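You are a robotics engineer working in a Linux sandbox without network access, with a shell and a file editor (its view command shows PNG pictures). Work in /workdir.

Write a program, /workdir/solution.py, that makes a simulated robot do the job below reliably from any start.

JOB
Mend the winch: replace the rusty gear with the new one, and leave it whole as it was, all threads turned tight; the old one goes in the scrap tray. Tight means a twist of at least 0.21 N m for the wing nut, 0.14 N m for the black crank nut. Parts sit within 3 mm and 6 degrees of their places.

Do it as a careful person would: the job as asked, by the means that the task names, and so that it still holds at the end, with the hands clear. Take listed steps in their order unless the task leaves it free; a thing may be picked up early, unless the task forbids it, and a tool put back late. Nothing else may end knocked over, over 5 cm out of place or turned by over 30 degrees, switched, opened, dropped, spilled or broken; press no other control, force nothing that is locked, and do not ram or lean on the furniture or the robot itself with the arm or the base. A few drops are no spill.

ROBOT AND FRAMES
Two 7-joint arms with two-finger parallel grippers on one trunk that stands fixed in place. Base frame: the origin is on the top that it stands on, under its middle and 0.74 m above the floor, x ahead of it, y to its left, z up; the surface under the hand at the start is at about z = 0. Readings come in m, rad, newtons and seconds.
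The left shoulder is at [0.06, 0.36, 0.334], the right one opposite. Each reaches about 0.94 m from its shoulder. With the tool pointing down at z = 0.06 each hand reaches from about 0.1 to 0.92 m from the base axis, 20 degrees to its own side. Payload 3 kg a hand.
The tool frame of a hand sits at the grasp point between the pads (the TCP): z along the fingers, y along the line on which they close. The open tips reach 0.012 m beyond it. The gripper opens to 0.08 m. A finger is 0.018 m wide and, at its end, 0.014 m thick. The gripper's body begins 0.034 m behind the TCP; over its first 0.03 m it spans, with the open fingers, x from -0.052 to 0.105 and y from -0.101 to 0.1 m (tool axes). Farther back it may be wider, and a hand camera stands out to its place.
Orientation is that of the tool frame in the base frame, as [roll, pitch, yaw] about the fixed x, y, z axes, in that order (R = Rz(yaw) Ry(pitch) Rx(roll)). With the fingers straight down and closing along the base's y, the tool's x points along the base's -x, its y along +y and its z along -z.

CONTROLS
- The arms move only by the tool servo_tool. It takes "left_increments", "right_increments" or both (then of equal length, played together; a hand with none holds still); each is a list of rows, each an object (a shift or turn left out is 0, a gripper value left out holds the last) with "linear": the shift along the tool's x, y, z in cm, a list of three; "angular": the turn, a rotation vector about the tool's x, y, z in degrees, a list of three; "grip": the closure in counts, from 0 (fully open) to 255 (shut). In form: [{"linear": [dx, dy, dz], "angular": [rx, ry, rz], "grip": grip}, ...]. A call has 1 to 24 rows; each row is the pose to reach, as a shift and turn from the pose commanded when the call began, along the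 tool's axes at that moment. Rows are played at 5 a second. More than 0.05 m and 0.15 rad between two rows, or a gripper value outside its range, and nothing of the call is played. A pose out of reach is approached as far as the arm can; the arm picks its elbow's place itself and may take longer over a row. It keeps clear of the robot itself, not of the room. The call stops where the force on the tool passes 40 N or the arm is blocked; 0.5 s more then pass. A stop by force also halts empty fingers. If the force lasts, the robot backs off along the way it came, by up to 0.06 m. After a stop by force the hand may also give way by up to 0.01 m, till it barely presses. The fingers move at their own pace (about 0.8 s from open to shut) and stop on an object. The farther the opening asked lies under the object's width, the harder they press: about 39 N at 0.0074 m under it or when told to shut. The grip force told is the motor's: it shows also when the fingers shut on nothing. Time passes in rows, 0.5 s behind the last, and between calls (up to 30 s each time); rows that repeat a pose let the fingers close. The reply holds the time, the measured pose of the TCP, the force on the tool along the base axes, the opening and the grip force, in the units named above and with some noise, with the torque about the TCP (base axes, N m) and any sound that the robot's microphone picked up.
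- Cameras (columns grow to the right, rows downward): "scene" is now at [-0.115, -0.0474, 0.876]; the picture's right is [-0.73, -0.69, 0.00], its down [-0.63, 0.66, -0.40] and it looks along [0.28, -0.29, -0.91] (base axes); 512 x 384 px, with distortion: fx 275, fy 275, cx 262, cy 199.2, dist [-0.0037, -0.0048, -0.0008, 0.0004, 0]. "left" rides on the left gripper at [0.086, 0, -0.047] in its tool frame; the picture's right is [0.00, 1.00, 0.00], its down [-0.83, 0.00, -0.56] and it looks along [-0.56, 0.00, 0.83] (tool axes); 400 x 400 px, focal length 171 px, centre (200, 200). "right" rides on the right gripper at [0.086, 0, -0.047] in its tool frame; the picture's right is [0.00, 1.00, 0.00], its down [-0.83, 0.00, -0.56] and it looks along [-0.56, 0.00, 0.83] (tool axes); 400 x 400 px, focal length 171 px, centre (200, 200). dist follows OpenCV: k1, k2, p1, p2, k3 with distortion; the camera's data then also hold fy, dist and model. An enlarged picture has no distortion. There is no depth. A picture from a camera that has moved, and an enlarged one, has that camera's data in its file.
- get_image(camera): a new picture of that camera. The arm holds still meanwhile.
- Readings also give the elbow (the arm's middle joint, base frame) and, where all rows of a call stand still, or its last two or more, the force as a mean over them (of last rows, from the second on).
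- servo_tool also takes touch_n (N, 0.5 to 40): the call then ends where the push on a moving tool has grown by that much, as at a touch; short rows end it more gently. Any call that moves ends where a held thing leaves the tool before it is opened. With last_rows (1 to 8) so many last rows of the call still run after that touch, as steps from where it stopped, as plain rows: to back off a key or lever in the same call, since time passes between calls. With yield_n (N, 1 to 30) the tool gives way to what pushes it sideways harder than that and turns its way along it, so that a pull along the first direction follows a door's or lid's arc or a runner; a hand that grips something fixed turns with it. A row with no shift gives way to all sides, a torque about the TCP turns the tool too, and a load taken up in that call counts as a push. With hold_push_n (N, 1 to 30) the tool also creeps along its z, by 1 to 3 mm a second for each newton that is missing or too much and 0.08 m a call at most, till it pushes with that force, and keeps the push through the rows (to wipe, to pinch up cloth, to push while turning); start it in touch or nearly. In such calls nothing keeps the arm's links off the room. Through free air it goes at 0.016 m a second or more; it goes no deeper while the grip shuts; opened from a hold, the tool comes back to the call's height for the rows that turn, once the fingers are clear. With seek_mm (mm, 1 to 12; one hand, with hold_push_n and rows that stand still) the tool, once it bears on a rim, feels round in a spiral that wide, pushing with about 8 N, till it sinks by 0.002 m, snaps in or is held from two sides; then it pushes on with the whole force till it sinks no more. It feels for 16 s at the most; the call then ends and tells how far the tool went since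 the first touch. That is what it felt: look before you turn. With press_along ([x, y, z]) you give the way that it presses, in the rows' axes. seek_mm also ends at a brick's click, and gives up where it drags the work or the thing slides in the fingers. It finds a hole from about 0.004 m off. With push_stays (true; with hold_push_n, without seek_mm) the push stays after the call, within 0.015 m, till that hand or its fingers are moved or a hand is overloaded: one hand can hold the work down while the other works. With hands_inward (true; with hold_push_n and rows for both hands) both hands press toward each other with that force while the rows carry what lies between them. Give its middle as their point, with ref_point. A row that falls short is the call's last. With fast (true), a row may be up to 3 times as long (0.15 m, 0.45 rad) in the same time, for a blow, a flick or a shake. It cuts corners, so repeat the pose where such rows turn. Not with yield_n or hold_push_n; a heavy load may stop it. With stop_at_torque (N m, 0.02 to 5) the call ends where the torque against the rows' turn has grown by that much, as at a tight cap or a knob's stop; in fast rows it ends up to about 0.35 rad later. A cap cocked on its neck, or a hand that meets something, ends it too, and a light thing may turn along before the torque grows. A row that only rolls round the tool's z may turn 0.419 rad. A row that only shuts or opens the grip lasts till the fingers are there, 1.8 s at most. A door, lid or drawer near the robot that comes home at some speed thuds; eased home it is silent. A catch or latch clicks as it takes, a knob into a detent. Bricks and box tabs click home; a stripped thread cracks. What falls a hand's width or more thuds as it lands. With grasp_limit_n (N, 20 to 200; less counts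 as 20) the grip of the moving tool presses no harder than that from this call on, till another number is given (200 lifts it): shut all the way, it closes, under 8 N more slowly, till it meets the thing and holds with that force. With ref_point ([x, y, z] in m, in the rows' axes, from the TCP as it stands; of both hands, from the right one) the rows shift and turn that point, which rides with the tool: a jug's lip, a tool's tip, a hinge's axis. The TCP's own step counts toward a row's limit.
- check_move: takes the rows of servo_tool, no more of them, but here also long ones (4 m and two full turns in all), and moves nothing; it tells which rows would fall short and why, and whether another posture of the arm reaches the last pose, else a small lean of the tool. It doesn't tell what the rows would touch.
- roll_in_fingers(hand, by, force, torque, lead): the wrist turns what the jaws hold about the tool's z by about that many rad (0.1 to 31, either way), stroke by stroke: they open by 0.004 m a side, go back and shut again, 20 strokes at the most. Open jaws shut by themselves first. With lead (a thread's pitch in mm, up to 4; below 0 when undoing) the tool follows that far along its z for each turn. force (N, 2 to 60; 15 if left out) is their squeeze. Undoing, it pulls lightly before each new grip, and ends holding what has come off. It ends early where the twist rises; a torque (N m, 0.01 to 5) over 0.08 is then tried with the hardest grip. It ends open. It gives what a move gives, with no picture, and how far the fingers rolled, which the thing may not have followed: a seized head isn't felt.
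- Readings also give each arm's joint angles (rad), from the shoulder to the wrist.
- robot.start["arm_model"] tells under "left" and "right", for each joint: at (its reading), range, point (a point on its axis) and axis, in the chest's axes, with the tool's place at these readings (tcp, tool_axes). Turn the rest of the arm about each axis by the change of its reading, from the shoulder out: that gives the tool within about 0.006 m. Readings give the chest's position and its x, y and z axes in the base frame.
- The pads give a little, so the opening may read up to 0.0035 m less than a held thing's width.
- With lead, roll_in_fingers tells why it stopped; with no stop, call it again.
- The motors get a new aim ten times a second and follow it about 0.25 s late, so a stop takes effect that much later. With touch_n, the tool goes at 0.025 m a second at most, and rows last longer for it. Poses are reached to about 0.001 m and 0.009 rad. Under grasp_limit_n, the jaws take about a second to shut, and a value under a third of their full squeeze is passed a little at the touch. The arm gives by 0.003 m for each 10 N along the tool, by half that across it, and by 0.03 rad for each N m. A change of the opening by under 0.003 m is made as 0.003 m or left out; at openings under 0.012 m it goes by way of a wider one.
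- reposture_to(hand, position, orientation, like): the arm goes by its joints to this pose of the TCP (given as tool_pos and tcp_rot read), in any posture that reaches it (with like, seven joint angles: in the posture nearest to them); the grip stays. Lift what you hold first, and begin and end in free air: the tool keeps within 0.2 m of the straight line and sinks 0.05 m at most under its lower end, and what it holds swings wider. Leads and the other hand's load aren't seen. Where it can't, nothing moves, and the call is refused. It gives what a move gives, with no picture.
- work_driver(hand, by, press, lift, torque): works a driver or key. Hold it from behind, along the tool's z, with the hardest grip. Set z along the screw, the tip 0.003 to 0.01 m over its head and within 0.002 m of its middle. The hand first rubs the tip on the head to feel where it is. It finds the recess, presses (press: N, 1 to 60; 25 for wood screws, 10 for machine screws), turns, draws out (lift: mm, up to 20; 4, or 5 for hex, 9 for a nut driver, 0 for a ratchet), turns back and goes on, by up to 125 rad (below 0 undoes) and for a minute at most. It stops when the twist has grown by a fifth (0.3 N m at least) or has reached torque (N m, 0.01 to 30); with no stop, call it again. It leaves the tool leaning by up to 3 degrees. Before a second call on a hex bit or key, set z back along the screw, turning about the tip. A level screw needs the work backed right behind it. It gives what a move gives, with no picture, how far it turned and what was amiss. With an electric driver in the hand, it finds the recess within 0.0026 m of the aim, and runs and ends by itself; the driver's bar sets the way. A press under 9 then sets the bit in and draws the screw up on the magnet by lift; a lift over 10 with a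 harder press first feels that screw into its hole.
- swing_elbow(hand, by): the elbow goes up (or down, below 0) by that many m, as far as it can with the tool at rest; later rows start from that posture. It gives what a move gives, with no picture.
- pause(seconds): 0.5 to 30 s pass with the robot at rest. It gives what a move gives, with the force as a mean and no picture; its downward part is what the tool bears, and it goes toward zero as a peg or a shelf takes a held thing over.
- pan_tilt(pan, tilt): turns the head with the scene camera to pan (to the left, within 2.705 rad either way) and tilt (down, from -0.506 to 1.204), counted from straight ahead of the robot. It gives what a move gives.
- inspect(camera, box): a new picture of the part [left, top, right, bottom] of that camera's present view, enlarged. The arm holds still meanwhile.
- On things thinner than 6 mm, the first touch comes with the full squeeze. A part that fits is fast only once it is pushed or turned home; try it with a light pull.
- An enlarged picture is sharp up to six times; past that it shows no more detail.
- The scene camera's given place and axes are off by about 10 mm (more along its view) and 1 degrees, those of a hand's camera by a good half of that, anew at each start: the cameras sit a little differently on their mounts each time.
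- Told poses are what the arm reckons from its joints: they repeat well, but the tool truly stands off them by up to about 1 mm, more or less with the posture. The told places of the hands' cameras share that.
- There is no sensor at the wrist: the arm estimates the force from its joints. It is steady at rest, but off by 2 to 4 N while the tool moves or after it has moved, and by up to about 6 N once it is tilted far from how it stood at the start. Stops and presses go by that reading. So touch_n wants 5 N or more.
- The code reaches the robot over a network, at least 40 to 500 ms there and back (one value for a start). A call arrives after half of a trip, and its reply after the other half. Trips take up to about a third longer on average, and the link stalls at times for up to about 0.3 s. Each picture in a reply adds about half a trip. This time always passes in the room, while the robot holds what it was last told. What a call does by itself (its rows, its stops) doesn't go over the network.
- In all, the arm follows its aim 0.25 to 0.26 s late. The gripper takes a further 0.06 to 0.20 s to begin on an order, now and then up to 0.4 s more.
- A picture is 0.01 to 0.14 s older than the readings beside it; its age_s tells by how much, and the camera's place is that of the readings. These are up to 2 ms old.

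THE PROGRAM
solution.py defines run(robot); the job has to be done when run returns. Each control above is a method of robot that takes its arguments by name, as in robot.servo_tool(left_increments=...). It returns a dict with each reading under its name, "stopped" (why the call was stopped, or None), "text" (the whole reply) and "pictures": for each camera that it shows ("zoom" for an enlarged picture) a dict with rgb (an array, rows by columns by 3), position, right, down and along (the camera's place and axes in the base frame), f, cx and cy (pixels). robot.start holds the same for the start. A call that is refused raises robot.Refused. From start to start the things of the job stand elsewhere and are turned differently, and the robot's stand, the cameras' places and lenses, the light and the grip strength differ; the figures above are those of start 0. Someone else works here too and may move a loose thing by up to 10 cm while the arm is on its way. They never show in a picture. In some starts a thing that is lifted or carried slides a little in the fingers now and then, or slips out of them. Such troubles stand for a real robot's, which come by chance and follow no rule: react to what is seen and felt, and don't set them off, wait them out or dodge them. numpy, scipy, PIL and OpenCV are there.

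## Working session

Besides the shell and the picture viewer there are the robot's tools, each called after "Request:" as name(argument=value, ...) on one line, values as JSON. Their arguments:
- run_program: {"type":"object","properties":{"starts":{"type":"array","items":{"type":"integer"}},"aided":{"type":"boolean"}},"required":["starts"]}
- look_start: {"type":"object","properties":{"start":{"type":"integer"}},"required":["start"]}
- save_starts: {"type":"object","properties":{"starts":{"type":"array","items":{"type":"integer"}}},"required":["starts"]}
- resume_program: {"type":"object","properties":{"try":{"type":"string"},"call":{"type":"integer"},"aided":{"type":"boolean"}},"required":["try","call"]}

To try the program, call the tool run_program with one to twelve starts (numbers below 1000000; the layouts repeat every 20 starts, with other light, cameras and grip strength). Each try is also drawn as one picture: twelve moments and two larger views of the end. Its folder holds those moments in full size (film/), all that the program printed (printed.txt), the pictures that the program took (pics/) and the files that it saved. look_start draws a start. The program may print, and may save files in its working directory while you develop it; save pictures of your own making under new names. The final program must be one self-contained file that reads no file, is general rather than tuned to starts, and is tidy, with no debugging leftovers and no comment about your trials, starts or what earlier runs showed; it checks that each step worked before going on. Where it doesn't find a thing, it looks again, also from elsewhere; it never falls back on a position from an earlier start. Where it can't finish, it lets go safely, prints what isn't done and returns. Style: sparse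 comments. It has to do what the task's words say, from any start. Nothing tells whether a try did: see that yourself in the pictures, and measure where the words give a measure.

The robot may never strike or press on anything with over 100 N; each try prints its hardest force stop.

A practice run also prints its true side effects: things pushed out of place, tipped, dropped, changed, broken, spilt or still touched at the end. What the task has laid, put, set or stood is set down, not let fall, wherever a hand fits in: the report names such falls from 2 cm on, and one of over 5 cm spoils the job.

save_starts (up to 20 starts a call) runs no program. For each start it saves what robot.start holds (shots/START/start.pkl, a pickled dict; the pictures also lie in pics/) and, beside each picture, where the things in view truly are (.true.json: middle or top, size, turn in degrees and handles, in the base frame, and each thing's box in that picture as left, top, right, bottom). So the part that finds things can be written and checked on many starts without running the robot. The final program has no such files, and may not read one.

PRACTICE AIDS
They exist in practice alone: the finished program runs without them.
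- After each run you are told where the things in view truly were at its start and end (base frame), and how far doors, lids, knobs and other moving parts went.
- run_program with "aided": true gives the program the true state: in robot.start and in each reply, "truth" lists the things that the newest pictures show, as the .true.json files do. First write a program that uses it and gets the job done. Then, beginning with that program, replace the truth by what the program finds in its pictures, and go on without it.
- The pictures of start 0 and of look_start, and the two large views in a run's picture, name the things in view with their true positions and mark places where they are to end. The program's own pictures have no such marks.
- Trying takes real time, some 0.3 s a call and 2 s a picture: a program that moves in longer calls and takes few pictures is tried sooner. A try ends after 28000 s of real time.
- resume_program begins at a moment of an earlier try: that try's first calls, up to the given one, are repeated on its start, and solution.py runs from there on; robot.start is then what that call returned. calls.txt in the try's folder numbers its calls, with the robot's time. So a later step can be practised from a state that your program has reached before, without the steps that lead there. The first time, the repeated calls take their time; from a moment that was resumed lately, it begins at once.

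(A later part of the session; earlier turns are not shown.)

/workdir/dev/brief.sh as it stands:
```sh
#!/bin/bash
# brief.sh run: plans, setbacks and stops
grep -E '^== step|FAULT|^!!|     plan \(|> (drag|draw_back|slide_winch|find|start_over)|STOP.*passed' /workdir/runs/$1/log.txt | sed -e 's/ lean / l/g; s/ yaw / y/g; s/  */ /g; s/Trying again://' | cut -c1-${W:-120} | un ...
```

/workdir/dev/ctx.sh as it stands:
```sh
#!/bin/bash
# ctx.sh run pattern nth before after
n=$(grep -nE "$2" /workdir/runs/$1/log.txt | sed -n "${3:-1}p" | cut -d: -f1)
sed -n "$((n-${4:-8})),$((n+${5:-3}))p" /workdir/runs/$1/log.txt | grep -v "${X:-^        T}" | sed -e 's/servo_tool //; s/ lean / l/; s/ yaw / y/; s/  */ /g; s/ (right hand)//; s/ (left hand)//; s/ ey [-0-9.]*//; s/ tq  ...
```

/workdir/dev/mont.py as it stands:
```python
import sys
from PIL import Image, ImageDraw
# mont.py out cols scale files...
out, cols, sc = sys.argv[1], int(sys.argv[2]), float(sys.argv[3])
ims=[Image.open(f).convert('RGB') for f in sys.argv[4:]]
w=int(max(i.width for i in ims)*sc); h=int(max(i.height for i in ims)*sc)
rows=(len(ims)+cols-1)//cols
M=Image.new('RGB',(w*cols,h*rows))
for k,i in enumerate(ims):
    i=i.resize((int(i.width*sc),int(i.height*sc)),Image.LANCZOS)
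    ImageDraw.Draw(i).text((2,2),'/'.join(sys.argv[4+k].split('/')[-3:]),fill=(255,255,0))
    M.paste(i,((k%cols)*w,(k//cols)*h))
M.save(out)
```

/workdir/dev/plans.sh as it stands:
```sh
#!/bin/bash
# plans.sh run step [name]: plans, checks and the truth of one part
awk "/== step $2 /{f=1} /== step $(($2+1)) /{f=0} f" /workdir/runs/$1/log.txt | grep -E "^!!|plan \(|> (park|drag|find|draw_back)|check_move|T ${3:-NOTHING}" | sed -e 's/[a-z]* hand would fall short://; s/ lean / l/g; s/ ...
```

```bash
cd /workdir && W=170 dev/brief.sh 101_start432 | head -50; W=170 dev/plans.sh 101_start432 10 'new' | head -40
```

```text
== step 1 survey after call 0
== step 2 make_room after call 38
== step 3 outer after call 38
== step 4 take_off black nut after call 49
plan ('right', '[0.0 0.0 15.5] y0.0 l0.0', '[310.0 -160.0 0.0] y90.0 l0.0')
== step 5 take_off crank after call 100
plan ('right', '[0.0 0.0 18.5] y180.0 l0.0', '[390.0 100.0 0.0] y-90.0 l0.0')
== step 6 take_off wing nut after call 118
plan ('right', '[0.0 0.0 24.0] y0.0 l0.0', '[370.0 -80.0 0.0] y120.0 l0.0')
== step 7 take_off wing nut after call 198
plan ('right', '[0.0 0.0 24.0] y0.0 l0.0', '[270.0 180.0 0.0] y90.0 l0.0')
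== step 8 take_off cover plate after call 265
plan ('right', '[-30.0 0.0 15.5] y180.0 l0.0', '[370.0 160.0 0.0] y-150.0 l0.0')
== step 9 scrap after call 287
plan ('right', '[0.0 0.0 85.0] y-150.0 l0.0', '[352.8 -459.9 4.0] y-177.5 l0.0')
FAULT rusty gear at [254.9 -52.6 120.4] y-80.6 l0.1
!!  the rusty gear slipped out of the fingers
> find rusty gear
plan ('right', '[-5.5 4.4 73.9] y57.2 l80.4', '[365.4 53.6 13.9] y33.5 l92.5')
!!  the rusty gear is not where it was
> find rusty gear
plan ('right', '[-4.3 1.9 73.6] y-134.0 l95.3', '[415.4 -61.3 17.8] y-175.7 l95.3')
!!  the rusty gear slipped out of the fingers
> find rusty gear
plan ('left', '[-8.0 2.0 57.4] y-113.6 l91.3', '[328.4 34.2 13.9] y82.9 l92.2')
!!  the fingers came down on something beside the rusty gear
plan ('right', '[-12.1 -0.1 72.2] y-100.3 l66.8', '[503.9 -467.1 13.5] y23.9 l89.8')
!!  the fingers missed the rusty gear
> drag rusty gear
> draw_back rusty gear
> slide_winch 
plan ('right', '[-25.0 0.0 52.0] y180.0 l22.9', '[323.8 51.4 0.0] y-76.1 l0.0')
#421 servo_tool right=23 t939 [261.7 49.4 47.6] y99.7 l22.8 f[3. 2. 1.] tq -0.31 w 67.1 q3 0.43 q7 -0.16 q2 0.48 ey -0.19 STOP row 12 (right hand): the force on the tool
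!!  the winch is not where it was
> find winch
> find rusty gear
> drag rusty gear
!!  the rusty gear is not where it was
> find rusty gear
plan ('right', '[-4.1 1.7 73.3] y30.5 l103.1', '[344.1 31.7 28.9] y52.1 l103.1')
!!  the rusty gear slipped out of the fingers
> find rusty gear
plan ('right', '[1.5 0.4 61.9] y-164.3 l93.1', '[303.8 -445.0 18.8] y129.4 l93.1')
== step 10 put_on new gear after call 550
plan ('right', '[0.0 0.0 85.0] y30.0 l0.0', '[261.6 -6.2 12.0] y94.0 l0.0')
FAULT new gear at [275.7 -29.1 127.0] y88.4 l0.0
!!  the new gear slipped out of the fingers
> find new gear
plan ('right', '[-0.2 1.4 61.8] y66.0 l94.0', '[331.5 -222.7 16.0] y37.2 l94.0')
!!  the fingers came down on something beside the new gear
 plan ('right', '[0.0 0.0 85.0] y30.0 l0.0', '[261.6 -6.2 12.0] y94.0 l0.0')
FAULT new gear at [275.7 -29.1 127.0] y88.4 l0.0
!! Trying again: the new gear slipped out of the fingers
 > find new gear
 T new gear [0.371, -0.058, 0.012] y-154.0 t94 z-0.01
 > park new gear right
 plan ('right', '[-0.2 1.4 61.8] y66.0 l94.0', '[331.5 -222.7 16.0] y37.2 l94.0')
 T new gear [0.371, -0.058, 0.012] y-154.0 t94 z-0.009
!! Trying again: the fingers came down on something beside the new gear
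 > park new gear right
 plan ('right', '[1.1 3.7 63.0] y-106.4 l74.7', '[326.7 -274.8 15.5] y164.2 l93.6')
 T new gear [0.371, -0.058, 0.012] y-154.0 t94 z-0.008
!! Trying again: the fingers came down on something beside the new gear
 > park new gear right
 plan ('right', '[0.4 2.4 77.8] y75.6 l93.7', '[331.8 -222.3 15.6] y41.9 l93.7')
!! Trying again: the fingers came down on something beside the new gear
 > park new gear right
 plan ('right', '[1.0 3.7 63.0] y75.2 l74.4', '[331.8 -222.3 15.1] y42.2 l93.3')
!! Trying again: the fingers came down on something beside the new gear
 > park new gear right
 plan ('right', '[1.7 2.0 77.5] y90.2 l93.5', '[331.8 -222.3 15.3] y42.2 l93.5')
!! Trying again: the fingers came down on something beside the new gear
 > park new gear right
 plan ('right', '[1.0 3.7 63.0] y-104.9 l74.3', '[326.5 -274.7 15.0] y162.5 l93.2')
!! Trying again: the fingers came down on something beside the new gear
 > park new gear right
 plan ('right', '[4.7 1.0 73.6] y-59.9 l93.5', '[326.4 -274.6 15.3] y162.3 l93.5')
!! Trying again: the fingers came down on something beside the new gear
 > park new gear right
 plan ('right', '[2.5 3.2 77.6] y-92.3 l85.7', '[326.8 -274.8 16.0] y163.0 l94.0')
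!! Trying again: the fingers came down on something beside the new gear
 > park new gear right
 plan ('right', '[1.1 2.4 62.0] y-92.0 l85.5', '[326.5 -274.6 15.7] y162.4 l93.8')
!! Trying again: the fingers came down on something beside the new gear
 > park new gear right
 plan ('right', '[-0.7 1.6 61.3] y45.2 l93.7', '[331.8 -222.3 15.6] y42.3 l93.7')
!! Trying again: the fingers came down on something beside the new gear
 > park new gear right
 plan ('right', '[1.0 3.7 63.0] y75.1 l74.6', '[331.9 -222.2 15.3] y42.2 l93.5')
!! Trying again: the fingers came down on something beside the new gear
```

```bash
cd /workdir && cat src/50_things.py
```

```text
# How freely a pose may be fitted: three shifts (m) and three turns (rad).
ON_BENCH = 0.005, 0.005, 0.0003, 0.003, 0.003, 0.2
FALLEN = 0.005, 0.005, 0.001, 0.15, 0.15, 0.2
PROPPED = 0.005, 0.005, 0.005, 0.3, 0.3, 0.3
ON_PIN = 0.0005, 0.0005, 0.002, 0.035, 0.035, 0.3
IN_HAND = 0.001, 0.0005, 0.001, 0.005, 0.02, 0.01
SLID = 0.002, 0.0005, 0.004, 0.01, 0.1, 0.02
# The turns that a part may have made between the fingers, and how much better than a small tilt each has to fit.
SLIDES = (grid(0.15, 0.05, [Y]), 0), (grid(0.16, 0.04, (Y, Z)), 0.05), (grid(0.6, 0.05, [Y]), 0.1)
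THREAD = 12 * PI  # the length of the winch's threads
GAP = 0.014  # by how much the fingers open wider than what they take


class Thing:
    """Something that the job needs: its pieces by colour, the most telling first, and the turn after which it looks the same."""
    SEEN = 0.47  # the least support in a picture, if it is where it is thought to be

    def __init__(self, name, pieces, period):
        self.name, self.pieces, self.period = name, pieces, period
        roughness = max(piece.roughness for piece in pieces.values())
        self.shape = functools.reduce(Shape.add, pieces.values(), Shape(roughness=roughness))
        self.colour, self.mark = next(iter(pieces.items()))
        self.pose, self.lost, self.stray, self.falls = None, False, False, ()
        self.faint = 0.0  # by how much less will do, where it has proved hard to make out

    def coloured(self, view, T):
        """The share of it that has the right colour in a picture, if it is at that pose."""
        covers = {colour: view.cover(piece, T) for colour, piece in self.pieces.items()}
        return min(view.colours[colour][cover].sum() / max(cover.sum(), 1) for colour, cover in covers.items())

    def belied(self, view, T):
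        """Tells whether a picture rules out a pose that its outline fits."""
        return False

    def corners(self):
        return apply(self.pose, self.shape.corners())

    def place(self, T):
        """Notes a pose that a picture gave, kept from sinking into the bench."""
        self.pose, self.lost = moved(T, -apply(T, self.shape.corners())[:, 2].min().clip(None, 0) * Z), False

    def outline(self):
        return np.concatenate([self.shape.corners(), self.shape.edges[::5, 0]])

    def extent(self):
        return norm(np.ptp(self.shape.corners(), axis=0)) / 2

    def turns(self, span, step=0.003):
        """Turns about z to try within that span, each moving the thing's rim by step."""
        step /= np.linalg.norm(self.shape.corners()[:, :2], axis=1).max()
        return grid(min(span, self.period / 2), step, ([1],))[:, 0]

    def resting(self, R):
        """The pose in which the thing lies on the origin with that orientation, and where its mark is then."""
        corners = self.shape.corners() @ R.T
        T = pose(-np.r_[centre(corners)[:2], corners[:, 2].min()], R)
        return T, centre(apply(T, self.mark.corners()))


class Part(Thing):
    """A thing that the fingers take at grip, with the hand at one of the yaws; falls are the turns that lay it over."""

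    def __init__(self, name, pieces, period, seat, grip, yaws, falls=(), waist=0.0,
                 steady=0.5, tries=0.06 * np.arange(-9, 10), sag=0.0, deeper=0.0, spares=()):
        super().__init__(name, pieces, period)
        self.seat, self.grip, self.yaws = pose(seat), np.array(grip), np.radians(yaws)
        self.falls, self.waist = falls, waist  # fallen over, it is held at its waist
        self.steady = steady  # the lean from which it rights itself
        self.tries = tries  # the turns at which it may drop onto its seat
        self.sag = pose(R=turn(-sag * X))  # how it hangs on its seat
        self.deeper = deeper  # how much lower a leaning hand has to take it
        self.spares = spares  # where else it may be taken, only to be moved
        self.in_hand = None

    def fallen(self):
        return self.pose is not None and lean(self.pose) > 0.4

    def toppling(self):
        """The level axis about which the part has fallen over."""
        axis = np.cross(Z, self.pose[:3, 2])
        return unit(axis if norm(axis) > 0.3 else self.pose[:3, 0] * [1, 1, 0])

    def level_at(self, point):
        """A level frame in which the fingers take a point of the part."""
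        if not self.fallen():
            return pose(point)
        p, axis = apply(self.pose, point), self.toppling()
        p[2] = max(p[2], self.corners()[:, 2].min() + 0.013)
        return inverse(self.pose) @ level(p, math.atan2(-axis[0], axis[1]))

    def holds(self, freedom=0):
        """Poses of the tool on the part, to fit it or stand it up; with freedom 1 or 2, ever odder ones, only to move it."""
        points, ways = [self.grip - bool(freedom) * self.deeper * Z], [(yaw, 0) for yaw in self.yaws]
        if self.fallen():
            points, ways = [self.waist * Z], [(0, 0.78), (PI, -0.5)]
        if freedom == 1:
            yaws = self.yaws if len(self.yaws) > 2 and not self.fallen() else np.arange(4) * PI / 2
            ways = itertools.product(yaws, (0, 0.33, -0.33, 0.6, -0.55))
        if freedom == 2:
            points += list(np.array(self.spares))
            ways = itertools.product(np.arange(24) * PI / 12, np.arange(-0.9, 1.1, 0.15))
        holds = [self.level_at(point) @ leaning(yaw, tilt, freedom > 0) for point, (yaw, tilt) in itertools.product(points, ways)]
        return [hold @ pose(self.fallen() * np.mean(self.sides(hold)) * Y) for hold in holds
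                if apply(inverse(hold), self.shape.corners())[:, 2].min() > -0.03 and 0 < self.span(hold) < 0.06]

    def fits_from(self, hold):
        """Tells whether a hold is near enough to a proper one for fitting the part."""
        return lean(hold @ FLIP) < 0.25 and norm(hold[:3, 3] - self.grip) < 0.009

    def stances(self, freedom=0):
        """How it may be set down: upright, or, if it has fallen over, as nearly so as the hand gets it."""
        if not self.fallen():
            return [np.eye(4)]
        angles = [0] if freedom else min(lean(self.pose), 1.6) - np.linspace(0, self.steady, 3)
        return [self.resting(turn(-angle * self.toppling()) @ self.pose[:3, :3])[0] for angle in angles]

    def sides(self, hold):
        """Where along their way the pads meet the part."""
        ticks = np.arange(-0.05, 0.05, 0.0004)
        points = apply(hold, grid(0.009, 0.003, (X, Z))[:, None] + 0.003 * Z + ticks[:, None] * Y)
        inside = sum((points @ planes[:, :3].T + planes[:, 3] < 0).all(2).any(0) for planes, _ in self.shape.solids)
        return ticks[inside > 0][[0, -1]] if inside.any() else np.zeros(2)

    def span(self, hold):
        return np.ptp(self.sides(hold))


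class Nut(Part):
    """A threaded part. Open fingers drive wings after some play, and rise by hop to turn back over them."""

    def __init__(self, *part, pitch, tight, play=0.0, hop=0.0, **more):
        super().__init__(*part, **more)
        self.pitch, self.tight, self.play, self.hop = pitch, tight, play, hop
        self.width = self.span(hand(self.grip, 0))
        self.opening = self.width + 0.011
        self.driving = self.opening if play else 0.0
        self.undone = 0.0  # rad from its tight place

    def holds(self, freedom=0):
        """A nut isn't taken end-on: a pad would wedge between its wings."""
        return [hold for hold in super().holds(freedom) if abs(hold[2, 1]) < 0.7]

    def height(self, turned=0.0):
        return np.clip(self.undone + turned, 0, THREAD) * self.pitch / (2 * PI)


class CapNut(Nut):
    def belied(self, view, T):
        """It looks alike from both ends, but for the dark hole in its foot."""
        facing = unit(apply(inverse(T), view.camera()[:3, 3]) - 0.008 * Z)[2]
        end = 0.016 * (facing > 0) * Z
        hole, face = (np.median(sample(view.image, view.project(apply(T, end + radius * circle(12)))))
                      for radius in (0.0015, 0.008))
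        return abs(facing) > 0.4 and (hole < 0.6 * face) == (facing > 0)


def gear(name, colour):
    return Part(name, {colour: gear_shape()}, PI / 3, (SPINDLE, 0, 0.012), (0, 0, 0.085), range(30, 360, 60), [1.6 * X], 0.062,
                steady=0.22, spares=[(0, 0, 0.078)])


def wing_nut(x):
    falls = [turn_vector(turn(fall) @ turn(roll * Z)) for fall in (1.57 * X, 0.83 * Y) for roll in (-0.35, 0, 0.35)]
    falls += [2.1 * X, PI * X]
    return Nut('wing nut', {'steel': wing_shape()}, PI, (x, 0, 0.058), (0, 0, 0.024), (0, 180), falls, 0.012,
               pitch=0.001, tight=0.21, play=0.5, hop=0.01, deeper=0.0095)


def black_nut():
    return CapNut('black nut', {'black': knob_shape()}, 0, (SPINDLE, 0, 0.1), (0, 0, 0.0155), range(0, 360, 30),
                  [1.57 * X, PI * X], 0.01, pitch=0.00125, tight=0.14)


def crank():
    falls = np.outer([-1.57, -1.0, -0.5, 0.5, 1.0, 1.57], Y)
    return Part('crank', {'black': handle_shape(), 'steel': crank_shape()}, 2 * PI, (SPINDLE, 0, 0.0835), (0, 0, 0.0185),
                (0, 180), falls, 0.02, sag=0.052, spares=[(0, 0.045, 0.008), (0, 0.075, 0.034)])


def cover_plate():
    return Part('cover plate', {'blue': plate_shape()}, 2 * PI, (0, 0, 0.054), (-0.03, 0, 0.0155), (0, 180),
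                [0.25 * Y, -0.25 * Y, 0.5 * X, -0.5 * X], tries=0.008 * np.arange(-2, 3), spares=[(0.03, 0, 0.0155)])


class Winch(Part):
    """The frame with the parts that are on it. To slide it, the hand takes the cover plate, or else the drum."""
    SEEN = 0.41
    AXLE = -0.09 * X  # led by its other end, it turns about this point

    def __init__(self, parts):
        super().__init__('winch', {'blue': frame_shape()}, 2 * PI, (0, 0, 0), (0, 0, 0), ())
        self.frame, self.fitted = self.shape, {}
        for part in parts:
            self.take(part, part.seat)

    def take(self, part, seat):
        self.fitted[part], part.pose, part.lost = seat, None, False
        self.rebuild()

    def give_up(self, part):
        part.pose = self.pose @ self.fitted.pop(part)
        self.rebuild()

    def rebuild(self):
        self.shape = Shape().add(self.frame)
        for part, seat in self.fitted.items():
            self.shape.add(part.shape, seat @ part.sag)

    def covers(self, point):
        return (abs(apply(inverse(self.pose), point)[:2]) < [0.095, 0.05]).all()

    def holds(self, freedom=0):
        ways = (-0.04, 0.068, -0.2, 0), (-0.04, 0.068, -0.35, PI), (0.083, 0.059, 0.5, PI), (0.083, 0.059, 0.6, 0)
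        if not any(part.name == 'cover plate' for part in self.fitted):
            ways = (DRUM, 0.052, -0.5, 0), (DRUM, 0.052, -0.4, PI)
        return [pose([x, 0, z], turn(tilt * Y)) @ hand(0 * Z, yaw) for x, z, tilt, yaw in ways]

    def bends(self, places, hold):
        """The turns before and after the straight way to each place. Held at its end, it only runs lengthwise."""
        steps = inverse(self.pose) @ places
        shifts = steps[:, :3, :3] @ self.AXLE + steps[:, :3, 3] - self.AXLE
        first = wrap(np.arctan2(shifts[:, 1], shifts[:, 0]), PI) * (np.linalg.norm(shifts, axis=1) > 0.01) * (hold[0, 3] > 0)
        return first, np.arctan2(steps[:, 1, 0], steps[:, 0, 0]) - first

    def effort(self, places, hold):
        return abs(np.array(self.bends(places, hold))).sum(0) * (0.1 if hold[0, 3] > 0 else 1)

    def sweep(self, place, hold):
        (first,), (second,) = self.bends(place[None], hold)
        a, b = apply(self.pose, self.AXLE), apply(place, self.AXLE)
        ticks = np.linspace(0, 3, 25)
        shares, angles = np.interp(ticks, range(4), [0, 0, 1, 1]), np.interp(ticks, range(4), [0, first, first, first + second])
        return np.array([level(a + share * (b - a), heading(self.pose) + angle) @ pose(-self.AXLE)
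                         for share, angle in zip(shares, angles)])
```

```bash
cd /workdir && cat src/40_arm.py
```

```text
FLIP = pose(R=np.diag([-1.0, 1.0, -1.0]))
HIGH = 0.33  # the fingers pass over everything on the bench
WRIST = 2.0  # how far the wrist is turned from its middle, rad
# The hand's hull in the tool's axes: its bar, the pieces before and behind that, and the camera; then the wrist.
STRIPS = ((np.linspace(-0.022, 0.022, 5), 0.1, -0.031), ((-0.033, 0.033), 0.1, -0.075), ((-0.03, 0.03), 0.09, -0.098),
          ((-0.053, -0.038), 0.04, -0.042), ((0.05,), 0.025, -0.065), ((0.07, 0.088, 0.106), 0.025, -0.048))
BODY = np.array([[x, y, z] for xs, half, z in STRIPS for x in xs for y in np.linspace(-half, half, round(half / 0.00625) + 1)]
                + [p for z in np.arange(0.065, 0.29, 0.022) for p in np.clip(z / 2, 0.055, 0.075) * circle(16) - z * Z])


class Setback(Exception):
    """A step went wrong in a way that a new look and try may mend."""


class Stuck(Exception):
    """The job can't go on."""


class NoWay(Stuck):
    """No move was found for what is wanted."""


def hand(p, yaw):
    return level(p, yaw) @ FLIP


def leaning(yaw, tilt, shallow):
    """The hand leaning on the origin, its tips as low as if it stood upright; if shallow, they reach less far past it."""
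    sine = math.sin(tilt)
    shift = [-0.012 * sine * abs(sine) * shallow, 0, 0.012 * (1 - math.cos(tilt)) - 0.009 * abs(sine)]
    return hand(0 * Z, yaw) @ pose(shift, turn(tilt * Y))


def hand_yaw(T):
    return np.arctan2(-T[..., 1, 0] - T[..., 0, 1], T[..., 1, 1] - T[..., 0, 0])


def fingertips(width):
    return np.array([[x, side * (width / 2 + y), z] for x in (-0.009, 0.009) for side in (-1, 1)
                     for y, z in ((0, 0.012), (0.014, 0.012), (0.025, -0.018))])


def caution(shift, z):
    """The least number of rows for a shift that ends at that height: among the things the hand goes slowly."""
    return max(norm(shift[:2]) / 0.015 * (z < 0.13), -shift[2] / 0.008 * (z < 0.22))


class Arm:
    def __init__(self, robot, side):
        self.robot, self.side = robot, side
        self.sign = 1 if side == 'right' else -1
        self.shoulder = np.array(robot.start['arm_model'][side]['point'][0]) * [1, 1, 0]
        self.read(robot.start)
        self.goal = self.at
        picture = robot.start['pictures'][side]
        self.mount = Mount(inverse(self.at) @ camera_pose(picture))
        self.lens = picture['f'], picture['cx']
        self.home = self.station(0.34, -0.15)
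        self.held, self.held_width = None, 0.0  # the part in the fingers
        self.bumps, self.hampered = 0, False

    def read(self, reply):
        def get(name):
            return np.array(reply['%s_%s' % (self.side, name)], float)

        self.at = pose(get('tool_pos'), Rotation.from_euler('xyz', get('tcp_rot')).as_matrix())
        self.force, self.twist = get('ft_force'), get('wrist_torque')[2]
        self.width, self.joints = float(get('width')), get('joint angles')
        return reply

    def radius(self, p):
        return np.linalg.norm((p - self.shoulder)[..., :2], axis=-1)

    def bearing(self, p):
        return np.arctan2(p[..., 1] - self.shoulder[1], p[..., 0] - self.shoulder[0])

    def inward(self, T):
        return self.sign * self.bearing(T[:3, 3])

    def around(self, radius, bearing, z):
        return self.shoulder + [radius * math.cos(bearing), radius * math.sin(bearing), z]

    def middle(self, p):
        """The yaw at which the wrist is in the middle of its range."""
        return self.bearing(p) + self.sign * PI / 4

    def wrist(self, T):
        return wrap(hand_yaw(T) - self.middle(T[..., :3, 3]))

    def over(self, p, wrist=0.0):
        return hand(p, self.middle(p) + wrist)

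    def station(self, radius, inward):
        return self.over(self.around(radius, self.sign * inward, HIGH))

    def crowding(self, p):
        """How far (m) places lie outside the zone in which this hand works with ease."""
        other = np.linalg.norm((p - self.shoulder * [1, -1, 0])[..., :2], axis=-1)
        gaps = 0.31 - self.radius(p), self.radius(p) - 0.74, 0.265 - other, 0.2 - np.linalg.norm(p[..., :2], axis=-1)
        return np.maximum(gaps, 0).sum(0)

    def strain(self, T):
        """How hard poses are for the arm. A leaning hand bends the wrist, and rolls it if it leans aside."""
        p, way = T[..., :3, 3], T[..., :3, 2]
        out = unit((p - self.shoulder) * [1, 1, 0])
        bend = 1.85 * (self.radius(p) - 0.33) + 3 * (p[..., 2] - 0.03) - 1.6 * (way * out).sum(-1)
        aside = np.cross(out, way)[..., 2]
        wrist = abs(self.wrist(T) + 0.7 * np.arctan2(aside, np.maximum(bend, 0.2)))
        rim = (T[..., :2, :] @ np.array([[0, 0.1, -0.04, 1], [0, -0.1, -0.04, 1], [0.1, 0, -0.05, 1]]).T).swapaxes(-1, -2)
        column = np.linalg.norm(np.stack([rim[..., 0], abs(rim[..., 1])], -1) - abs(self.shoulder[:2]), axis=-1).min(-1)
        excess = np.maximum([0.2 * (wrist - WRIST), 0.15 * (0.6 * abs(aside) - bend - 0.2), 3 * (0.115 - column)], 0)
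        return self.crowding(p - 0.2 * way) + excess.sum(0)

    def rows(self, poses, widths=None):
        rows, last = [], np.zeros(3)
        for k, T in enumerate(poses):
            step = inverse(self.goal) @ T
            vector = turn_vector(step[:3, :3])
            if norm(last) > 2 and vector @ last < 0:
                vector = vector - 2 * PI * unit(vector)
            last = vector
            rows.append({'linear': (step[:3, 3] * 100).tolist(), 'angular': np.degrees(vector).tolist()})
            if widths and widths.get(k) is not None:
                rows[-1]['grip'] = int(round(np.clip(255 * (1 - widths[k] / 0.08), 0, 255)))
        return {self.side + '_increments': rows}

    def reaches(self, poses):
        return 'fall short' not in self.robot.check_move(**self.rows(poses))['text']

    def play(self, poses, widths=None, **options):
        """One call of up to 24 poses; widths maps a row to the opening asked there. Tells why it stopped."""
        start = self.goal
        stopped = self.read(self.robot.servo_tool(**self.rows(poses, widths), **options))['stopped']
        self.goal = self.at if stopped else poses[-1]
        if stopped and "row's line" in stopped:
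            way = unit(poses[-1][:3, 3] - start[:3, 3])
            self.goal = moved(poses[-1], way * (way @ (self.at[:3, 3] - poses[-1][:3, 3])))
        if self.held and self.width < 0.4 * self.held_width:
            part, self.held = self.held, None
            part.pose, part.lost = self.at @ part.in_hand, True
            raise Setback('the %s slipped out of the fingers' % part.name)
        return stopped

    def line(self, start, end, count=40):
        """Poses on a straight way that keeps off the shoulder and never winds the wrist past its stops."""
        a, b = start[:3, 3], end[:3, 3]
        wrists = [self.wrist(T) for T in (start, end)]
        leans = [turn_vector(hand(0 * Z, hand_yaw(T))[:3, :3].T @ T[:3, :3]) for T in (start, end)]
        length, poses = norm((b - a)[:2]), []
        for t in np.linspace(0, 1, count + 1):
            p = a + t * (b - a)
            nearest = min(self.radius(a) + t * length / 2, self.radius(b) + (1 - t) * length / 2, 0.32)
            p = self.around(max(self.radius(p), nearest), self.bearing(p), p[2])
            wrist, tilt = (first + t * (last - first) for first, last in (wrists, leans))
            poses.append(self.over(p, wrist) @ pose(R=turn(tilt)))
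        return np.array(poses)

    def follow(self, poses, step=0.03, swing=0.13, width=None, **options):
        """Plays a way, cut into rows of that length; tells why it stopped."""
        poses = [self.goal] + list(poses)
        moves = [(b[:3, 3] - a[:3, 3], turn_vector(b[:3, :3] @ a[:3, :3].T)) for a, b in zip(poses, poses[1:])]
        cost = np.cumsum([0] + [max(norm(shift) / step, norm(vector) / swing, caution(shift, T[2, 3]), 1e-6)
                                for (shift, vector), T in zip(moves, poses[1:])])
        count, rows = math.ceil(cost[-1]), []
        for place in np.interp(np.arange(1, count + 1) / count * cost[-1], cost, range(len(cost))):
            k = min(int(place), len(moves) - 1)
            shift, vector = ((place - k) * part for part in moves[k])
            rows.append(pose(poses[k][:3, 3] + shift, turn(vector) @ poses[k][:3, :3]))
        for k in range(0, count, 24):
            stopped = self.play(rows[k:k + 24], {0: width}, **options)
            if stopped:
                return stopped
        return None

    def miss(self, target):
        return mismatch(target, self.at)

    def resting(self):
        return self.miss(self.home) < 0.02

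    def run_through(self, poses, within=0.003, **options):
        """A way through free air that has to arrive; else the hand goes back."""
        start = self.goal
        if self.follow(poses, **options):
            self.bumps += 1
            raise (Setback if self.bumps < 5 else Stuck)('the %s arm met something on its way' % self.side)
        for _ in range(2):
            if within < self.miss(poses[-1]) < 0.03:
                self.goal = self.at
                self.follow(poses[-1:])
        if self.miss(poses[-1]) > 0.003:
            self.goal = self.at
        if self.miss(poses[-1]) > within:
            self.follow([start, *poses[:np.argmin([self.miss(T) for T in poses])]][::-1])
            self.goal, self.hampered = self.at, True
            raise Setback('the %s arm fell short' % self.side)

    def move(self, target, within=0.003, **options):
        self.run_through(self.line(self.goal, target), within, **options)

    def rise(self, z):
        if self.goal[2, 3] < z - 0.01:
            self.straighten()
        if self.goal[2, 3] < z - 0.001:
            self.run_through([moved(self.goal, (z - self.goal[2, 3]) * Z)], 0.01)

    def retreat(self, z):
        """Goes up as far toward that height as the arm can, and from there upright to where it moves freely."""
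        self.straighten()
        self.follow([moved(self.goal, (z - self.goal[2, 3]) * Z)])
        self.goal, p = self.at, self.at[:3, 3]
        self.move(self.over(self.around(np.clip(self.radius(p), 0.28, 0.76), self.bearing(p), z), self.wrist(self.at)), 0.01)

    def lower(self, target, force=6):
        """Goes slowly down until the push grows by force; tells how far over the target it ended."""
        self.goal = moved(self.goal, (self.at - self.goal)[2, 3] * Z)
        if not self.follow([moved(target, max((self.goal - target)[2, 3] - 0.003, 0) * Z), target], 0.0035, touch_n=force):
            self.goal = moved(target, (self.at - target)[:3, 3] * [1, 1, 0])  # a slow descent shows the aim's drift
        return (self.at - target)[2, 3]

    def pull(self, height, force):
        """Goes slowly up; tells whether nothing held the hand back."""
        target = moved(self.goal, height * Z)
        return not self.follow([target], 0.005, touch_n=force) and self.force[2] > -force

    def jaws(self, width):
        self.play([self.goal], {0: width})

    def grips(self, width):
        """Tells whether the shut fingers have something of up to that width between them."""
        self.held_width = self.width
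        return 0.001 < self.width < width + 0.0035

    def let_go(self, gap):
        part, self.held = self.held, None
        if part:
            part.pose = self.at @ part.in_hand
        self.jaws(self.width + gap)

    def rest(self):
        self.read(self.robot.pause(seconds=0.5))

    def swing(self, by):
        self.read(self.robot.swing_elbow(hand=self.side, by=by))

    def straighten(self):
        """Brings an elbow that has drifted sideways back up; a shoulder at its stop is eased off it first."""
        if abs(math.sin(self.joints[1]) * math.sin(self.joints[2])) > 0.18 and not self.twisted():
            if abs(self.joints[0]) > 2.8:
                self.follow([moved(self.goal, 0.004 * unit((self.goal[:3, 3] - self.shoulder) * [1, 1, 0]))])
            self.swing(0.2)

    def twisted(self):
        """Tells whether the shoulder has wound half round, which swings the elbow wide on the way outward."""
        return abs(self.joints[2]) > 1.7

    def unfold(self):
        """Goes by the joints to an easy posture high up, if the elbow has swung so far aside that it hampers the arm."""
        hampered, self.hampered = self.hampered, False
        if hampered and abs(math.sin(self.joints[1]) * math.sin(self.joints[2])) > 0.4:
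            self.follow([moved(self.goal, (HIGH - self.goal[2, 3]) * Z)])
            T = self.station(0.4, np.clip(self.inward(self.at), 0, 0.9))
            angles = Rotation.from_matrix(T[:3, :3]).as_euler('xyz').tolist()
            easy = [self.inward(T), -0.5, 0, 2.5, 0, 1.1, -PI / 4]
            self.read(self.robot.reposture_to(hand=self.side, position=T[:3, 3].tolist(), orientation=angles, like=easy))
            self.goal = self.at

    def look(self, points=None, margin=0.01):
        """A picture from the hand, enlarged round the points."""
        self.rest()
        if points is None:
            return View(self.robot.get_image(camera=self.side)['pictures'][self.side], self.mount, self.width, self.at[:3, 3])
        f, half = self.lens
        c = apply(inverse(self.at @ self.mount.true()), points)
        depth = np.maximum(c[:, 2:], 0.03)
        uv, pad = f * c[:, :2] / depth + half, f * margin / depth
        low, high = (uv - pad).min(0).clip(0, 2 * half), (uv + pad).max(0).clip(0, 2 * half)
        size = int(np.clip((high - low).max(), half / 3, 2 * half))
        corner = ((low + high - size) / 2).clip(0, 2 * half - size).astype(int)
        reply = self.robot.inspect(camera=self.side, box=corner.tolist() + (corner + size).tolist())
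        return View(reply['pictures']['zoom'], self.mount, self.width, self.at[:3, 3])
```

```bash
cd /workdir && W=190 X=NOTHING dev/ctx.sh 101_start432 'came down on something beside the new gear' 1 22 2; echo; W=190 dev/ctx.sh 101_start432 'came down on something beside the new gear' 3 8 1; echo; W=190 dev/ctx.sh 101_start432 'came down on something beside the new gear' 8 5 1; ls runs/101_start432/pics | tail -4
```

```text
 match n228 [350.2 -19.6 13.8] y28.3 l92.9 q 0.60 (0.3s)
 match n228 [350.1 -19.5 15.1] y37.2 l94.0 q 0.73 (0.8s)
 second 0.67 [350.1 -19.5 15.1] y37.2 l94.0
 > park new gear right
 > choose new gear 
 plan None
 > choose new gear 
 plan None
 > choose new gear 
 plan ('right', '[-0.2 1.4 61.8] y66.0 l94.0', '[331.5 -222.7 16.0] yaw 37.2 lean 94.0')
 > grasp right new gear 
 #587 right=19 t1310 [378.0 -74.4 135.1] y103.1 l0.1 f[-2. -1. 1.] w 40.0 q3 -0.17 q2 0.03
 #589 inspect camer=right box=[133, 132, 258, 257]
 match n228 [349.7 -20.6 15.8] y40.7 l93.5 q 0.74 (0.1s)
 #590 right=1 t1313 [377.5 -74.7 135.2] y102.5 l3.6 f[-1. 1. 2.] w 40.0 q3 -0.18 q2 0.02
 #591 right=13 touch=12 t1318 [377.3 -75.0 38.3] y102.5 l3.5 f[-0. -1. 2.] w 40.0 q3 -0.13 q2 0.34
 #593 inspect camer=right box=[88, 174, 289, 375]
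 match n228 [349.8 -20.7 15.6] y44.2 l93.6 q 0.77 (0.1s)
 #594 right=1 t1322 [376.8 -75.9 38.9] y101.9 l7.1 f[-2. 1. 1.] w 40.0 q3 -0.14 q2 0.34
 #595 right=8 touch=8 t1324 [377.8 -75.0 25.7] y102.0 l7.0 f[1. 2. 1.] w 40.0 q3 -0.11 q2 0.39 STOP row 7: touch; line
 T new gear [0.371, -0.058, 0.012] y-154.0 t94 z-0.009
 T wing nut [0.271, 0.18, 0.01] y-90.0 t0 z0.0 & [0.398, -0.069, 0.01] y-92.0 t0 z0.0
!! Trying again: the fingers came down on something beside the new gear
 > recover
 #596 right=1 t1325 [377.1 -75.9 25.4] y102.0 l7.1 f[-1. 0. 1.] w 46.0 q3 -0.11 q2 0.39

 match n228 [350.9 -19.8 15.6] y42.2 l93.0 q 0.84 (0.2s)
 #615 right=1 t1376 [386.2 -88.4 134.7] y117.3 l0.6 f[-2. 1. 1.] w 35.0 q3 -0.12 q2 0.02
 #616 right=13 touch=12 t1381 [386.6 -88.4 38.5] y117.3 l0.6 f[-1. 0. 1.] w 35.0 q3 -0.11 q2 0.34
 #618 inspect camer=right box=[101, 199, 283, 381]
 match n228 [351.0 -19.7 15.5] y42.2 l93.3 q 0.84 (0.1s)
 #619 right=1 t1385 [386.4 -88.4 38.6] y117.4 l0.6 f[-1. 0. 1.] w 35.0 q3 -0.11 q2 0.34
 #620 right=8 touch=8 t1387 [387.4 -88.0 21.8] y117.4 l0.6 f[-1. 0. 2.] w 35.0 q3 -0.09 q2 0.39 STOP row 8: touch; line
!! Trying again: the fingers came down on something beside the new gear
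 > recover

 #679 inspect camer=right box=[92, 53, 372, 333]
 match n228 [350.3 -18.7 15.8] y42.4 l93.8 q 0.83 (0.1s)
 #680 right=1 t1533 [388.4 -86.5 38.9] y-47.8 l8.4 f[-2. 2. 1.] w 38.3 q3 -0.02 q2 0.34
 #681 right=8 touch=8 t1535 [389.3 -86.3 22.1] y-47.8 l8.5 f[-1. -0. 1.] w 38.3 q3 0.02 q2 0.39 STOP row 8: touch; line
!! Trying again: the fingers came down on something beside the new gear
 > recover
774_zoom.json
774_zoom.png
779_zoom.json
779_zoom.png
```

```bash
cd /workdir && python3 dev/mont.py /tmp/m.png 3 0.9 runs/101_start432/pics/589_zoom.png runs/101_start432/pics/593_zoom.png runs/101_start432/pics/679_zoom.png; W=190 X=NOTHING dev/ctx.sh 101_start433 'rusty gear is not where it was' 1 14 60
```

```text
 #397 right=1 t866 [404.0 -151.5 155.5] y-62.9 l78.4 f[ 3. 1. -3.] w 16.7 q3 -0.45 q2 0.57
 SLID? rusty gear [ 3.7 -13.9 40.9] tilt 51 vs 17.6
 #398 right=8 touch=12 t868 [404.1 -150.8 98.9] y-62.8 l78.5 f[-0. 1. -1.] w 16.7 q3 -0.41 q2 0.70
 SLID? rusty gear [ 3.5 -13.5 41.2] tilt 51 vs 17.6
 #399 right=9 touch=6 t871 [403.5 -151.0 70.1] y-63.0 l78.5 f[ 2. 1. -1.] w 16.7 q3 -0.39 q2 0.78
 SLID? rusty gear [ 4.1 -14. 41.5] tilt 51 vs 17.6
 #400 right=1 t872 [403.4 -151.0 70.1] y-62.9 l78.5 f[2. 1. 0.] w 30.8 q3 -0.39 q2 0.78
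 #401 swing_elbow hand=right by=0.2 t873 [403.8 -151.4 70.9] y-62.9 l78.5 f[ 1. -0. -0.] w 30.8 q3 -0.29 q2 0.75
 T rusty gear [0.374, -0.134, 0.012] y-110.0 t94 z-0.01
 T scrap tray [0.261, -0.136, 0.018] y72.0 t0 z0.0
 #402 right=1 t874 [403.9 -151.5 101.3] y-62.9 l78.4 f[ 0. 1. -1.] w 30.8 q3 -0.30 q2 0.67
 #404 inspect camer=right box=[134, 218, 316, 400]
 match n228 [421.4 -156.1 0.0] y-136.0 l0.0 q 0.06 (0.1s)
 match n228 [426.3 -141.1 0.0] y-98.3 l0.0 q 0.30 (0.1s)
!! Trying again: the rusty gear is not where it was
 > recover
 #405 right=1 t877 [403.9 -151.4 100.8] y-62.9 l78.5 f[-0. 1. -1.] w 36.9 q3 -0.30 q2 0.68
 #406 swing_elbow hand=right by=0.2 t878 [403.9 -151.6 100.8] y-63.0 l78.5 f[ 0. -0. -2.] w 36.9 q3 0.01 q2 0.65
 #407 right=2 t880 [403.2 -151.0 154.4] y-63.0 l78.4 f[ 1. -0. -2.] w 36.9 q3 0.01 q2 0.51
 #408 right=11 t882 [403.2 -151.3 155.8] y-63.2 l0.2 f[-0. -0. -0.] w 36.9 q3 0.14 q2 -0.09
 > find rusty gear
 #409 right=19 t887 [420.5 -165.5 200.4] y73.5 l0.5 f[1. 0. 1.] w 36.9 q3 -0.02 q2 -0.19
 > on_seat right rusty gear
 > guesses right rusty gear 0.1200
 #411 inspect camer=right box=[79, 0, 322, 243]
 #413 inspect camer=right box=[134, 86, 267, 219]
 match n228 [408.8 -170.7 -0.0] y6.9 l0.0 q 0.16 (0.1s)
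 match n228 [388.4 -142.6 13.6] y72.7 l91.5 q 0.33 (0.3s)
 #415 inspect camer=right box=[205, 62, 372, 229]
 match n228 [334.4 -170.0 -0.0] y4.8 l0.0 q 0.19 (0.1s)
 match n228 [308.1 -187.9 13.6] y162.3 l90.0 q 0.49 (0.3s)
 #416 right=14 t896 [420.3 -165.6 200.1] y170.9 l0.4 f[ 0. -1. 1.] w 36.9 q3 -0.20 q2 -0.20
 > on_seat right rusty gear
 > second_look right rusty gear 
 #418 inspect camer=right box=[156, 173, 240, 257]
 match n228 [308.0 -188.6 13.6] y162.4 l89.4 q 0.37 (0.2s)
 match n228 [325.3 -195.1 50.2] y-176.4 l111.8 q 0.35 (0.6s)
 second 0.32 [308.0 -188.6 13.6] y162.4 l89.4
 > guesses right rusty gear 0.1200
 #420 inspect camer=right box=[77, 0, 322, 245]
 #422 inspect camer=right box=[133, 89, 265, 221]
 match n228 [412.2 -148.5 -0.0] y7.4 l0.0 q 0.19 (0.1s)
 match n228 [415.9 -150.7 16.0] y27.2 l0.0 q 0.18 (0.1s)
 match n228 [485.7 -163.5 13.6] y-102.7 l91.5 q 0.32 (0.3s)
 match n228 [480.1 -161.3 29.6] y-101.9 l90.5 q 0.32 (0.4s)
 match n228 [386.3 -135.0 86.4] y-107.8 l167.8 q 0.41 (0.6s)
 #424 inspect camer=right box=[131, 154, 258, 281]
 match n228 [362.7 -152.6 0.0] y16.9 l0.0 q 0.28 (0.2s)
 match n228 [323.4 -118.0 13.6] y-19.2 l91.8 q 0.65 (0.3s)
 match n228 [373.7 -129.1 69.7] y-76.3 l136.2 q 0.54 (0.4s)
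 #425 right=24 t929 [420.7 -165.7 200.7] y-2.5 l0.4 f[-1. 0. -1.] w 36.9 q3 0.15 q2 -0.20
 #426 right=3 t930 [420.2 -165.9 200.7] y-24.2 l0.4 f[0. 1. 0.] w 36.9 q3 0.20 q2 -0.20
 > on_seat right rusty gear
 > second_look right rusty gear 
 #428 inspect camer=right box=[169, 91, 260, 182]
 match n228 [386.1 -135.0 86.4] y-106.5 l167.7 q 0.36 (0.1s)
 match n228 [380.7 -133.2 86.7] y-96.6 l158.6 q 0.40 (0.6s)
 second 0.26 [380.7 -133.2 86.7] y-96.6 l158.6
 > second_look right rusty gear 
 #430 inspect camer=right box=[140, 5, 287, 152]
 match n228 [373.6 -129.0 69.7] y-63.6 l136.8 q 0.27 (0.2s)
 match n228 [360.9 -143.8 61.4] y-140.9 l132.1 q 0.30 (0.6s)
 second 0.23 [373.6 -129.0 69.7] y-63.6 l136.8
 > guesses right rusty gear 0.1500
 #432 inspect camer=right box=[53, 0, 339, 286]
 #434 inspect camer=right box=[131, 86, 264, 219]
 match n228 [389.6 -139.1 -0.0] y16.7 l0.0 q 0.22 (0.2s)
 match n228 [349.7 -124.8 13.6] y69.4 l92.8 q 0.26 (0.4s)
 match n228 [340.7 -127.3 68.9] y-84.0 l132.2 q 0.42 (0.6s)
 #436 inspect camer=right box=[53, 0, 270, 217]
 match n228 [319.9 -133.8 -0.0] y43.2 l0.0 q 0.20 (0.1s)
 match n228 [316.2 -194.8 13.6] y161.5 l92.9 q 0.32 (0.3s)
 match n228 [341.2 -122.9 88.0] y175.9 l178.5 q 0.41 (0.4s)
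 #437 right=20 t964 [420.0 -166.5 300.9] y119.3 l0.6 f[ 1. 0. -1.] w 36.9 q3 -0.13 q2 -0.39
 > on_seat right rusty gearTraceback (most recent call last):
  File "/workdir/dev/mont.py", line 5, in <module>
    ims=[Image.open(f).convert('RGB') for f in sys.argv[4:]]
         ~~~~~~~~~~^^^
    fp = builtins.open(filename, "rb")
FileNotFoundError: [Errno 2] No such file or directory: 'runs/101_start432/pics/589_zoom.png'
```

View /tmp/m.png

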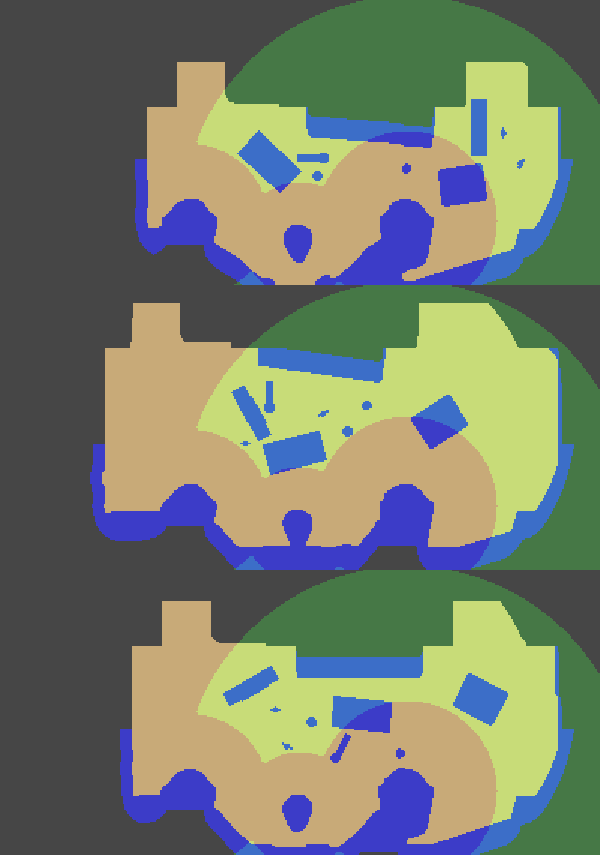

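```bash
cd /workdir && ls runs/101_start433/pics | grep png | tr '\n' ' ' | tail -c 900; echo; cat dev/off.py; W=190 X=NOTHING dev/ctx.sh 101_start433 'right arm fell short' 1 30 22
```

```text
ng 065_zoom.png 080_zoom.png 084_zoom.png 087_zoom.png 091_zoom.png 141_zoom.png 148_zoom.png 152_zoom.png 163_zoom.png 170_zoom.png 174_zoom.png 215_zoom.png 230_zoom.png 245_zoom.png 251_zoom.png 257_zoom.png 292_zoom.png 305_zoom.png 316_zoom.png 323_zoom.png 327_zoom.png 331_zoom.png 343_zoom.png 346_zoom.png 350_zoom.png 361_zoom.png 367_zoom.png 371_zoom.png 380_zoom.png 382_zoom.png 384_zoom.png 388_zoom.png 390_zoom.png 392_zoom.png 394_zoom.png 398_zoom.png 401_zoom.png 403_zoom.png 405_zoom.png 407_zoom.png 410_zoom.png 412_zoom.png 416_zoom.png 420_zoom.png 431_zoom.png 447_zoom.png 455_zoom.png 462_zoom.png 465_zoom.png 467_zoom.png 470_zoom.png 472_zoom.png 474_zoom.png 476_zoom.png 480_zoom.png 482_zoom.png 484_zoom.png 487_zoom.png 489_zoom.png 492_zoom.png 494_zoom.png 496_zoom.png 498_zoom.png 502_zoom.png 504_zoom.png 506_zoom.png 509_zoom.png 511_zoom.png 513_zoom.png 
"""Offline helpers: the sources without a robot."""
import glob, json, time, pickle
from PIL import Image
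for _f in sorted(glob.glob('/workdir/src/*.py')):
    exec(compile(open(_f).read(), _f, 'exec'))
np.set_printoptions(precision=3, suppress=True, linewidth=200)
def load(p):
    d = json.load(open(p + '.json')); d['rgb'] = np.array(Image.open(p + '.png').convert('RGB'))
    return View(d)
class Fake:
    start = pickle.load(open(sorted(glob.glob('/workdir/shots/*/start.pkl'))[0], 'rb'))
    Refused = ValueError
def pp(T):
    return '[%.1f %.1f %.1f] yaw %.1f lean %.1f' % (*(T[:3, 3] * 1000), math.degrees(heading(T)), math.degrees(lean(T)))
def state(run, step):
    import io, zlib
    class U(pickle.Unpickler):
        def persistent_load(self, n):
            return globals()[n]
    job = U(io.BytesIO(zlib.decompress(open('/workdir/runs/%s/job%02d.bin' % (run, step), 'rb').read()))).load()
    job.make_way = lambda *a: None
    for arm in job.arms:
        arm.reaches = lambda poses: True
    return job
 match n228 [409.4 -58.8 191.6] y46.8 l119.9 q 0.25 (0.1s)
 hold [-3.5 3.4 77.3] y60.7 l96.1 slid False change [ 0. -0. 0.] [0. 0. 0.] world [410.4 -43.8 159.4] yaw 26.2 lean 96.1
 #382 right=1 t831 [442.0 -114.3 154.7] y86.7 l0.1 f[-1. 0. -1.] w 16.7 q3 -0.64 q2 0.05
 SLID? rusty gear [ 4.9 -13.4 42.9] tilt 30 vs 96.1
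 #383 right=16 touch=12 t835 [442.1 -114.2 86.3] y86.8 l0.4 f[ 0. 1. -1.] w 16.7 q3 -0.54 q2 0.28 STOP row 11: touch; line
 SLID? rusty gear [ 4.2 -13.4 41.6] tilt 32 vs 96.5
 T rusty gear [0.443, -0.087, 0.045] y121.0 t32 z-0.002
!! Trying again: the right arm met something on its way
 > recover
 > lift right rusty gear
 #384 right=4 touch=12 t837 [442.2 -113.8 105.0] y86.8 l0.4 f[-0. 0. -3.] w 16.7 q3 -0.59 q2 0.22
 SLID? rusty gear [ 4.6 -13.3 41.3] tilt 32 vs 96.5
 > choose rusty gear 
 plan None
 > park rusty gear left
 > choose rusty gear 
 #385 check_move right=22 right hand would fall short: row 19, 20, 21, 22 (row 19: the arm is stretched; short by 0.012 m and 0.07 rad; no clear posture reaches the last pose from here; 
 T rusty gear [0.443, -0.087, 0.064] y121.0 t32 z0.016
 plan ('right', '[-3.5 3.4 77.3] y60.7 l96.1', '[330.2 150.3 4.0] yaw -3.7 lean 17.6')
 > set_down right 
 #386 right=2 t839 [441.8 -114.3 139.6] y86.8 l0.3 f[-1. 2. -2.] w 16.7 q3 -0.66 q2 0.10
 SLID? rusty gear [ 4.1 -12.7 40.9] tilt 32 vs 96.4
 #387 right=24 t844 [327.5 127.3 115.9] y57.9 l77.2 f[ 0. 2. -4.] w 16.7 q3 -0.40 q2 1.44
 SLID? rusty gear [ 4.4 -13.6 41.1] tilt 50 vs 18.9
 #388 right=1 t845 [327.4 126.3 115.8] y57.4 l77.4 f[ 0. 1. -4.] w 16.7 q3 -0.41 q2 1.47
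 SLID? rusty gear [ 4.1 -13.9 40.9] tilt 50 vs 18.6
 #389 right=1 t846 [327.4 126.3 115.9] y57.4 l77.4 f[ 0. 1. -4.] w 16.7 q3 -0.41 q2 1.47
 SLID? rusty gear [ 4. -13.8 40.9] tilt 50 vs 18.6
 #390 right=23 t852 [442.3 -114.0 140.2] y86.8 l0.3 f[ 1. 2. -1.] w 16.7 q3 -0.80 q2 0.12
 SLID? rusty gear [ 3.2 -13.9 41.4] tilt 33 vs 96.1
!! Trying again: the right arm fell short
 > recover
 > lift right rusty gear
 #391 right=4 touch=12 t853 [442.2 -114.1 157.9] y86.8 l0.3 f[ 0. -0. -4.] w 16.7 q3 -0.82 q2 0.05
 SLID? rusty gear [ 3.2 -13. 41.1] tilt 33 vs 96.1
 > choose rusty gear 
 plan None
 > park rusty gear left
 > choose rusty gear 
 plan ('right', '[-3.5 3.4 77.3] y60.7 l96.1', '[418.9 -165.3 4.0] yaw -123.7 lean 17.6')
 > set_down right 
 #392 right=24 t859 [409.0 -147.4 202.7] y-44.6 l68.7 f[ 0. 0. -5.] w 16.7 q3 -0.94 q2 0.66
 SLID? rusty gear [ 4. -14. 40.9] tilt 42 vs 27.3
 #393 right=6 t861 [404.3 -151.1 155.4] y-62.8 l78.5 f[ 2. 1. -4.] w 16.7 q3 -0.88 q2 0.77
 SLID? rusty gear [ 3.5 -14.4 40.9] tilt 51 vs 17.6
 #394 swing_elbow hand=right by=0.2 t863 [404.1 -151.6 155.6] y-62.9 l78.4 f[ 3. 1. -3.] w 16.7 q3 -0.45 q2 0.57
 T new gear [0.34, 0.051, 0.044] y-93.0 t0 z0.0
 T rusty gear [0.367, -0.144, 0.124] y-27.0 t51 z0.083
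 > trace_held right
 #396 inspect camer=right box=[117, 212, 305, 400]
 T rusty gear [0.367, -0.144, 0.124] y-26.0 t51 z0.083
 nominal q 0.14 [419.0 -165.4 80.8] y-123.5 l17.6
 match n228 [421.0 -169.5 77.3] y-119.0 l25.2 q 0.22 (0.1s)
```

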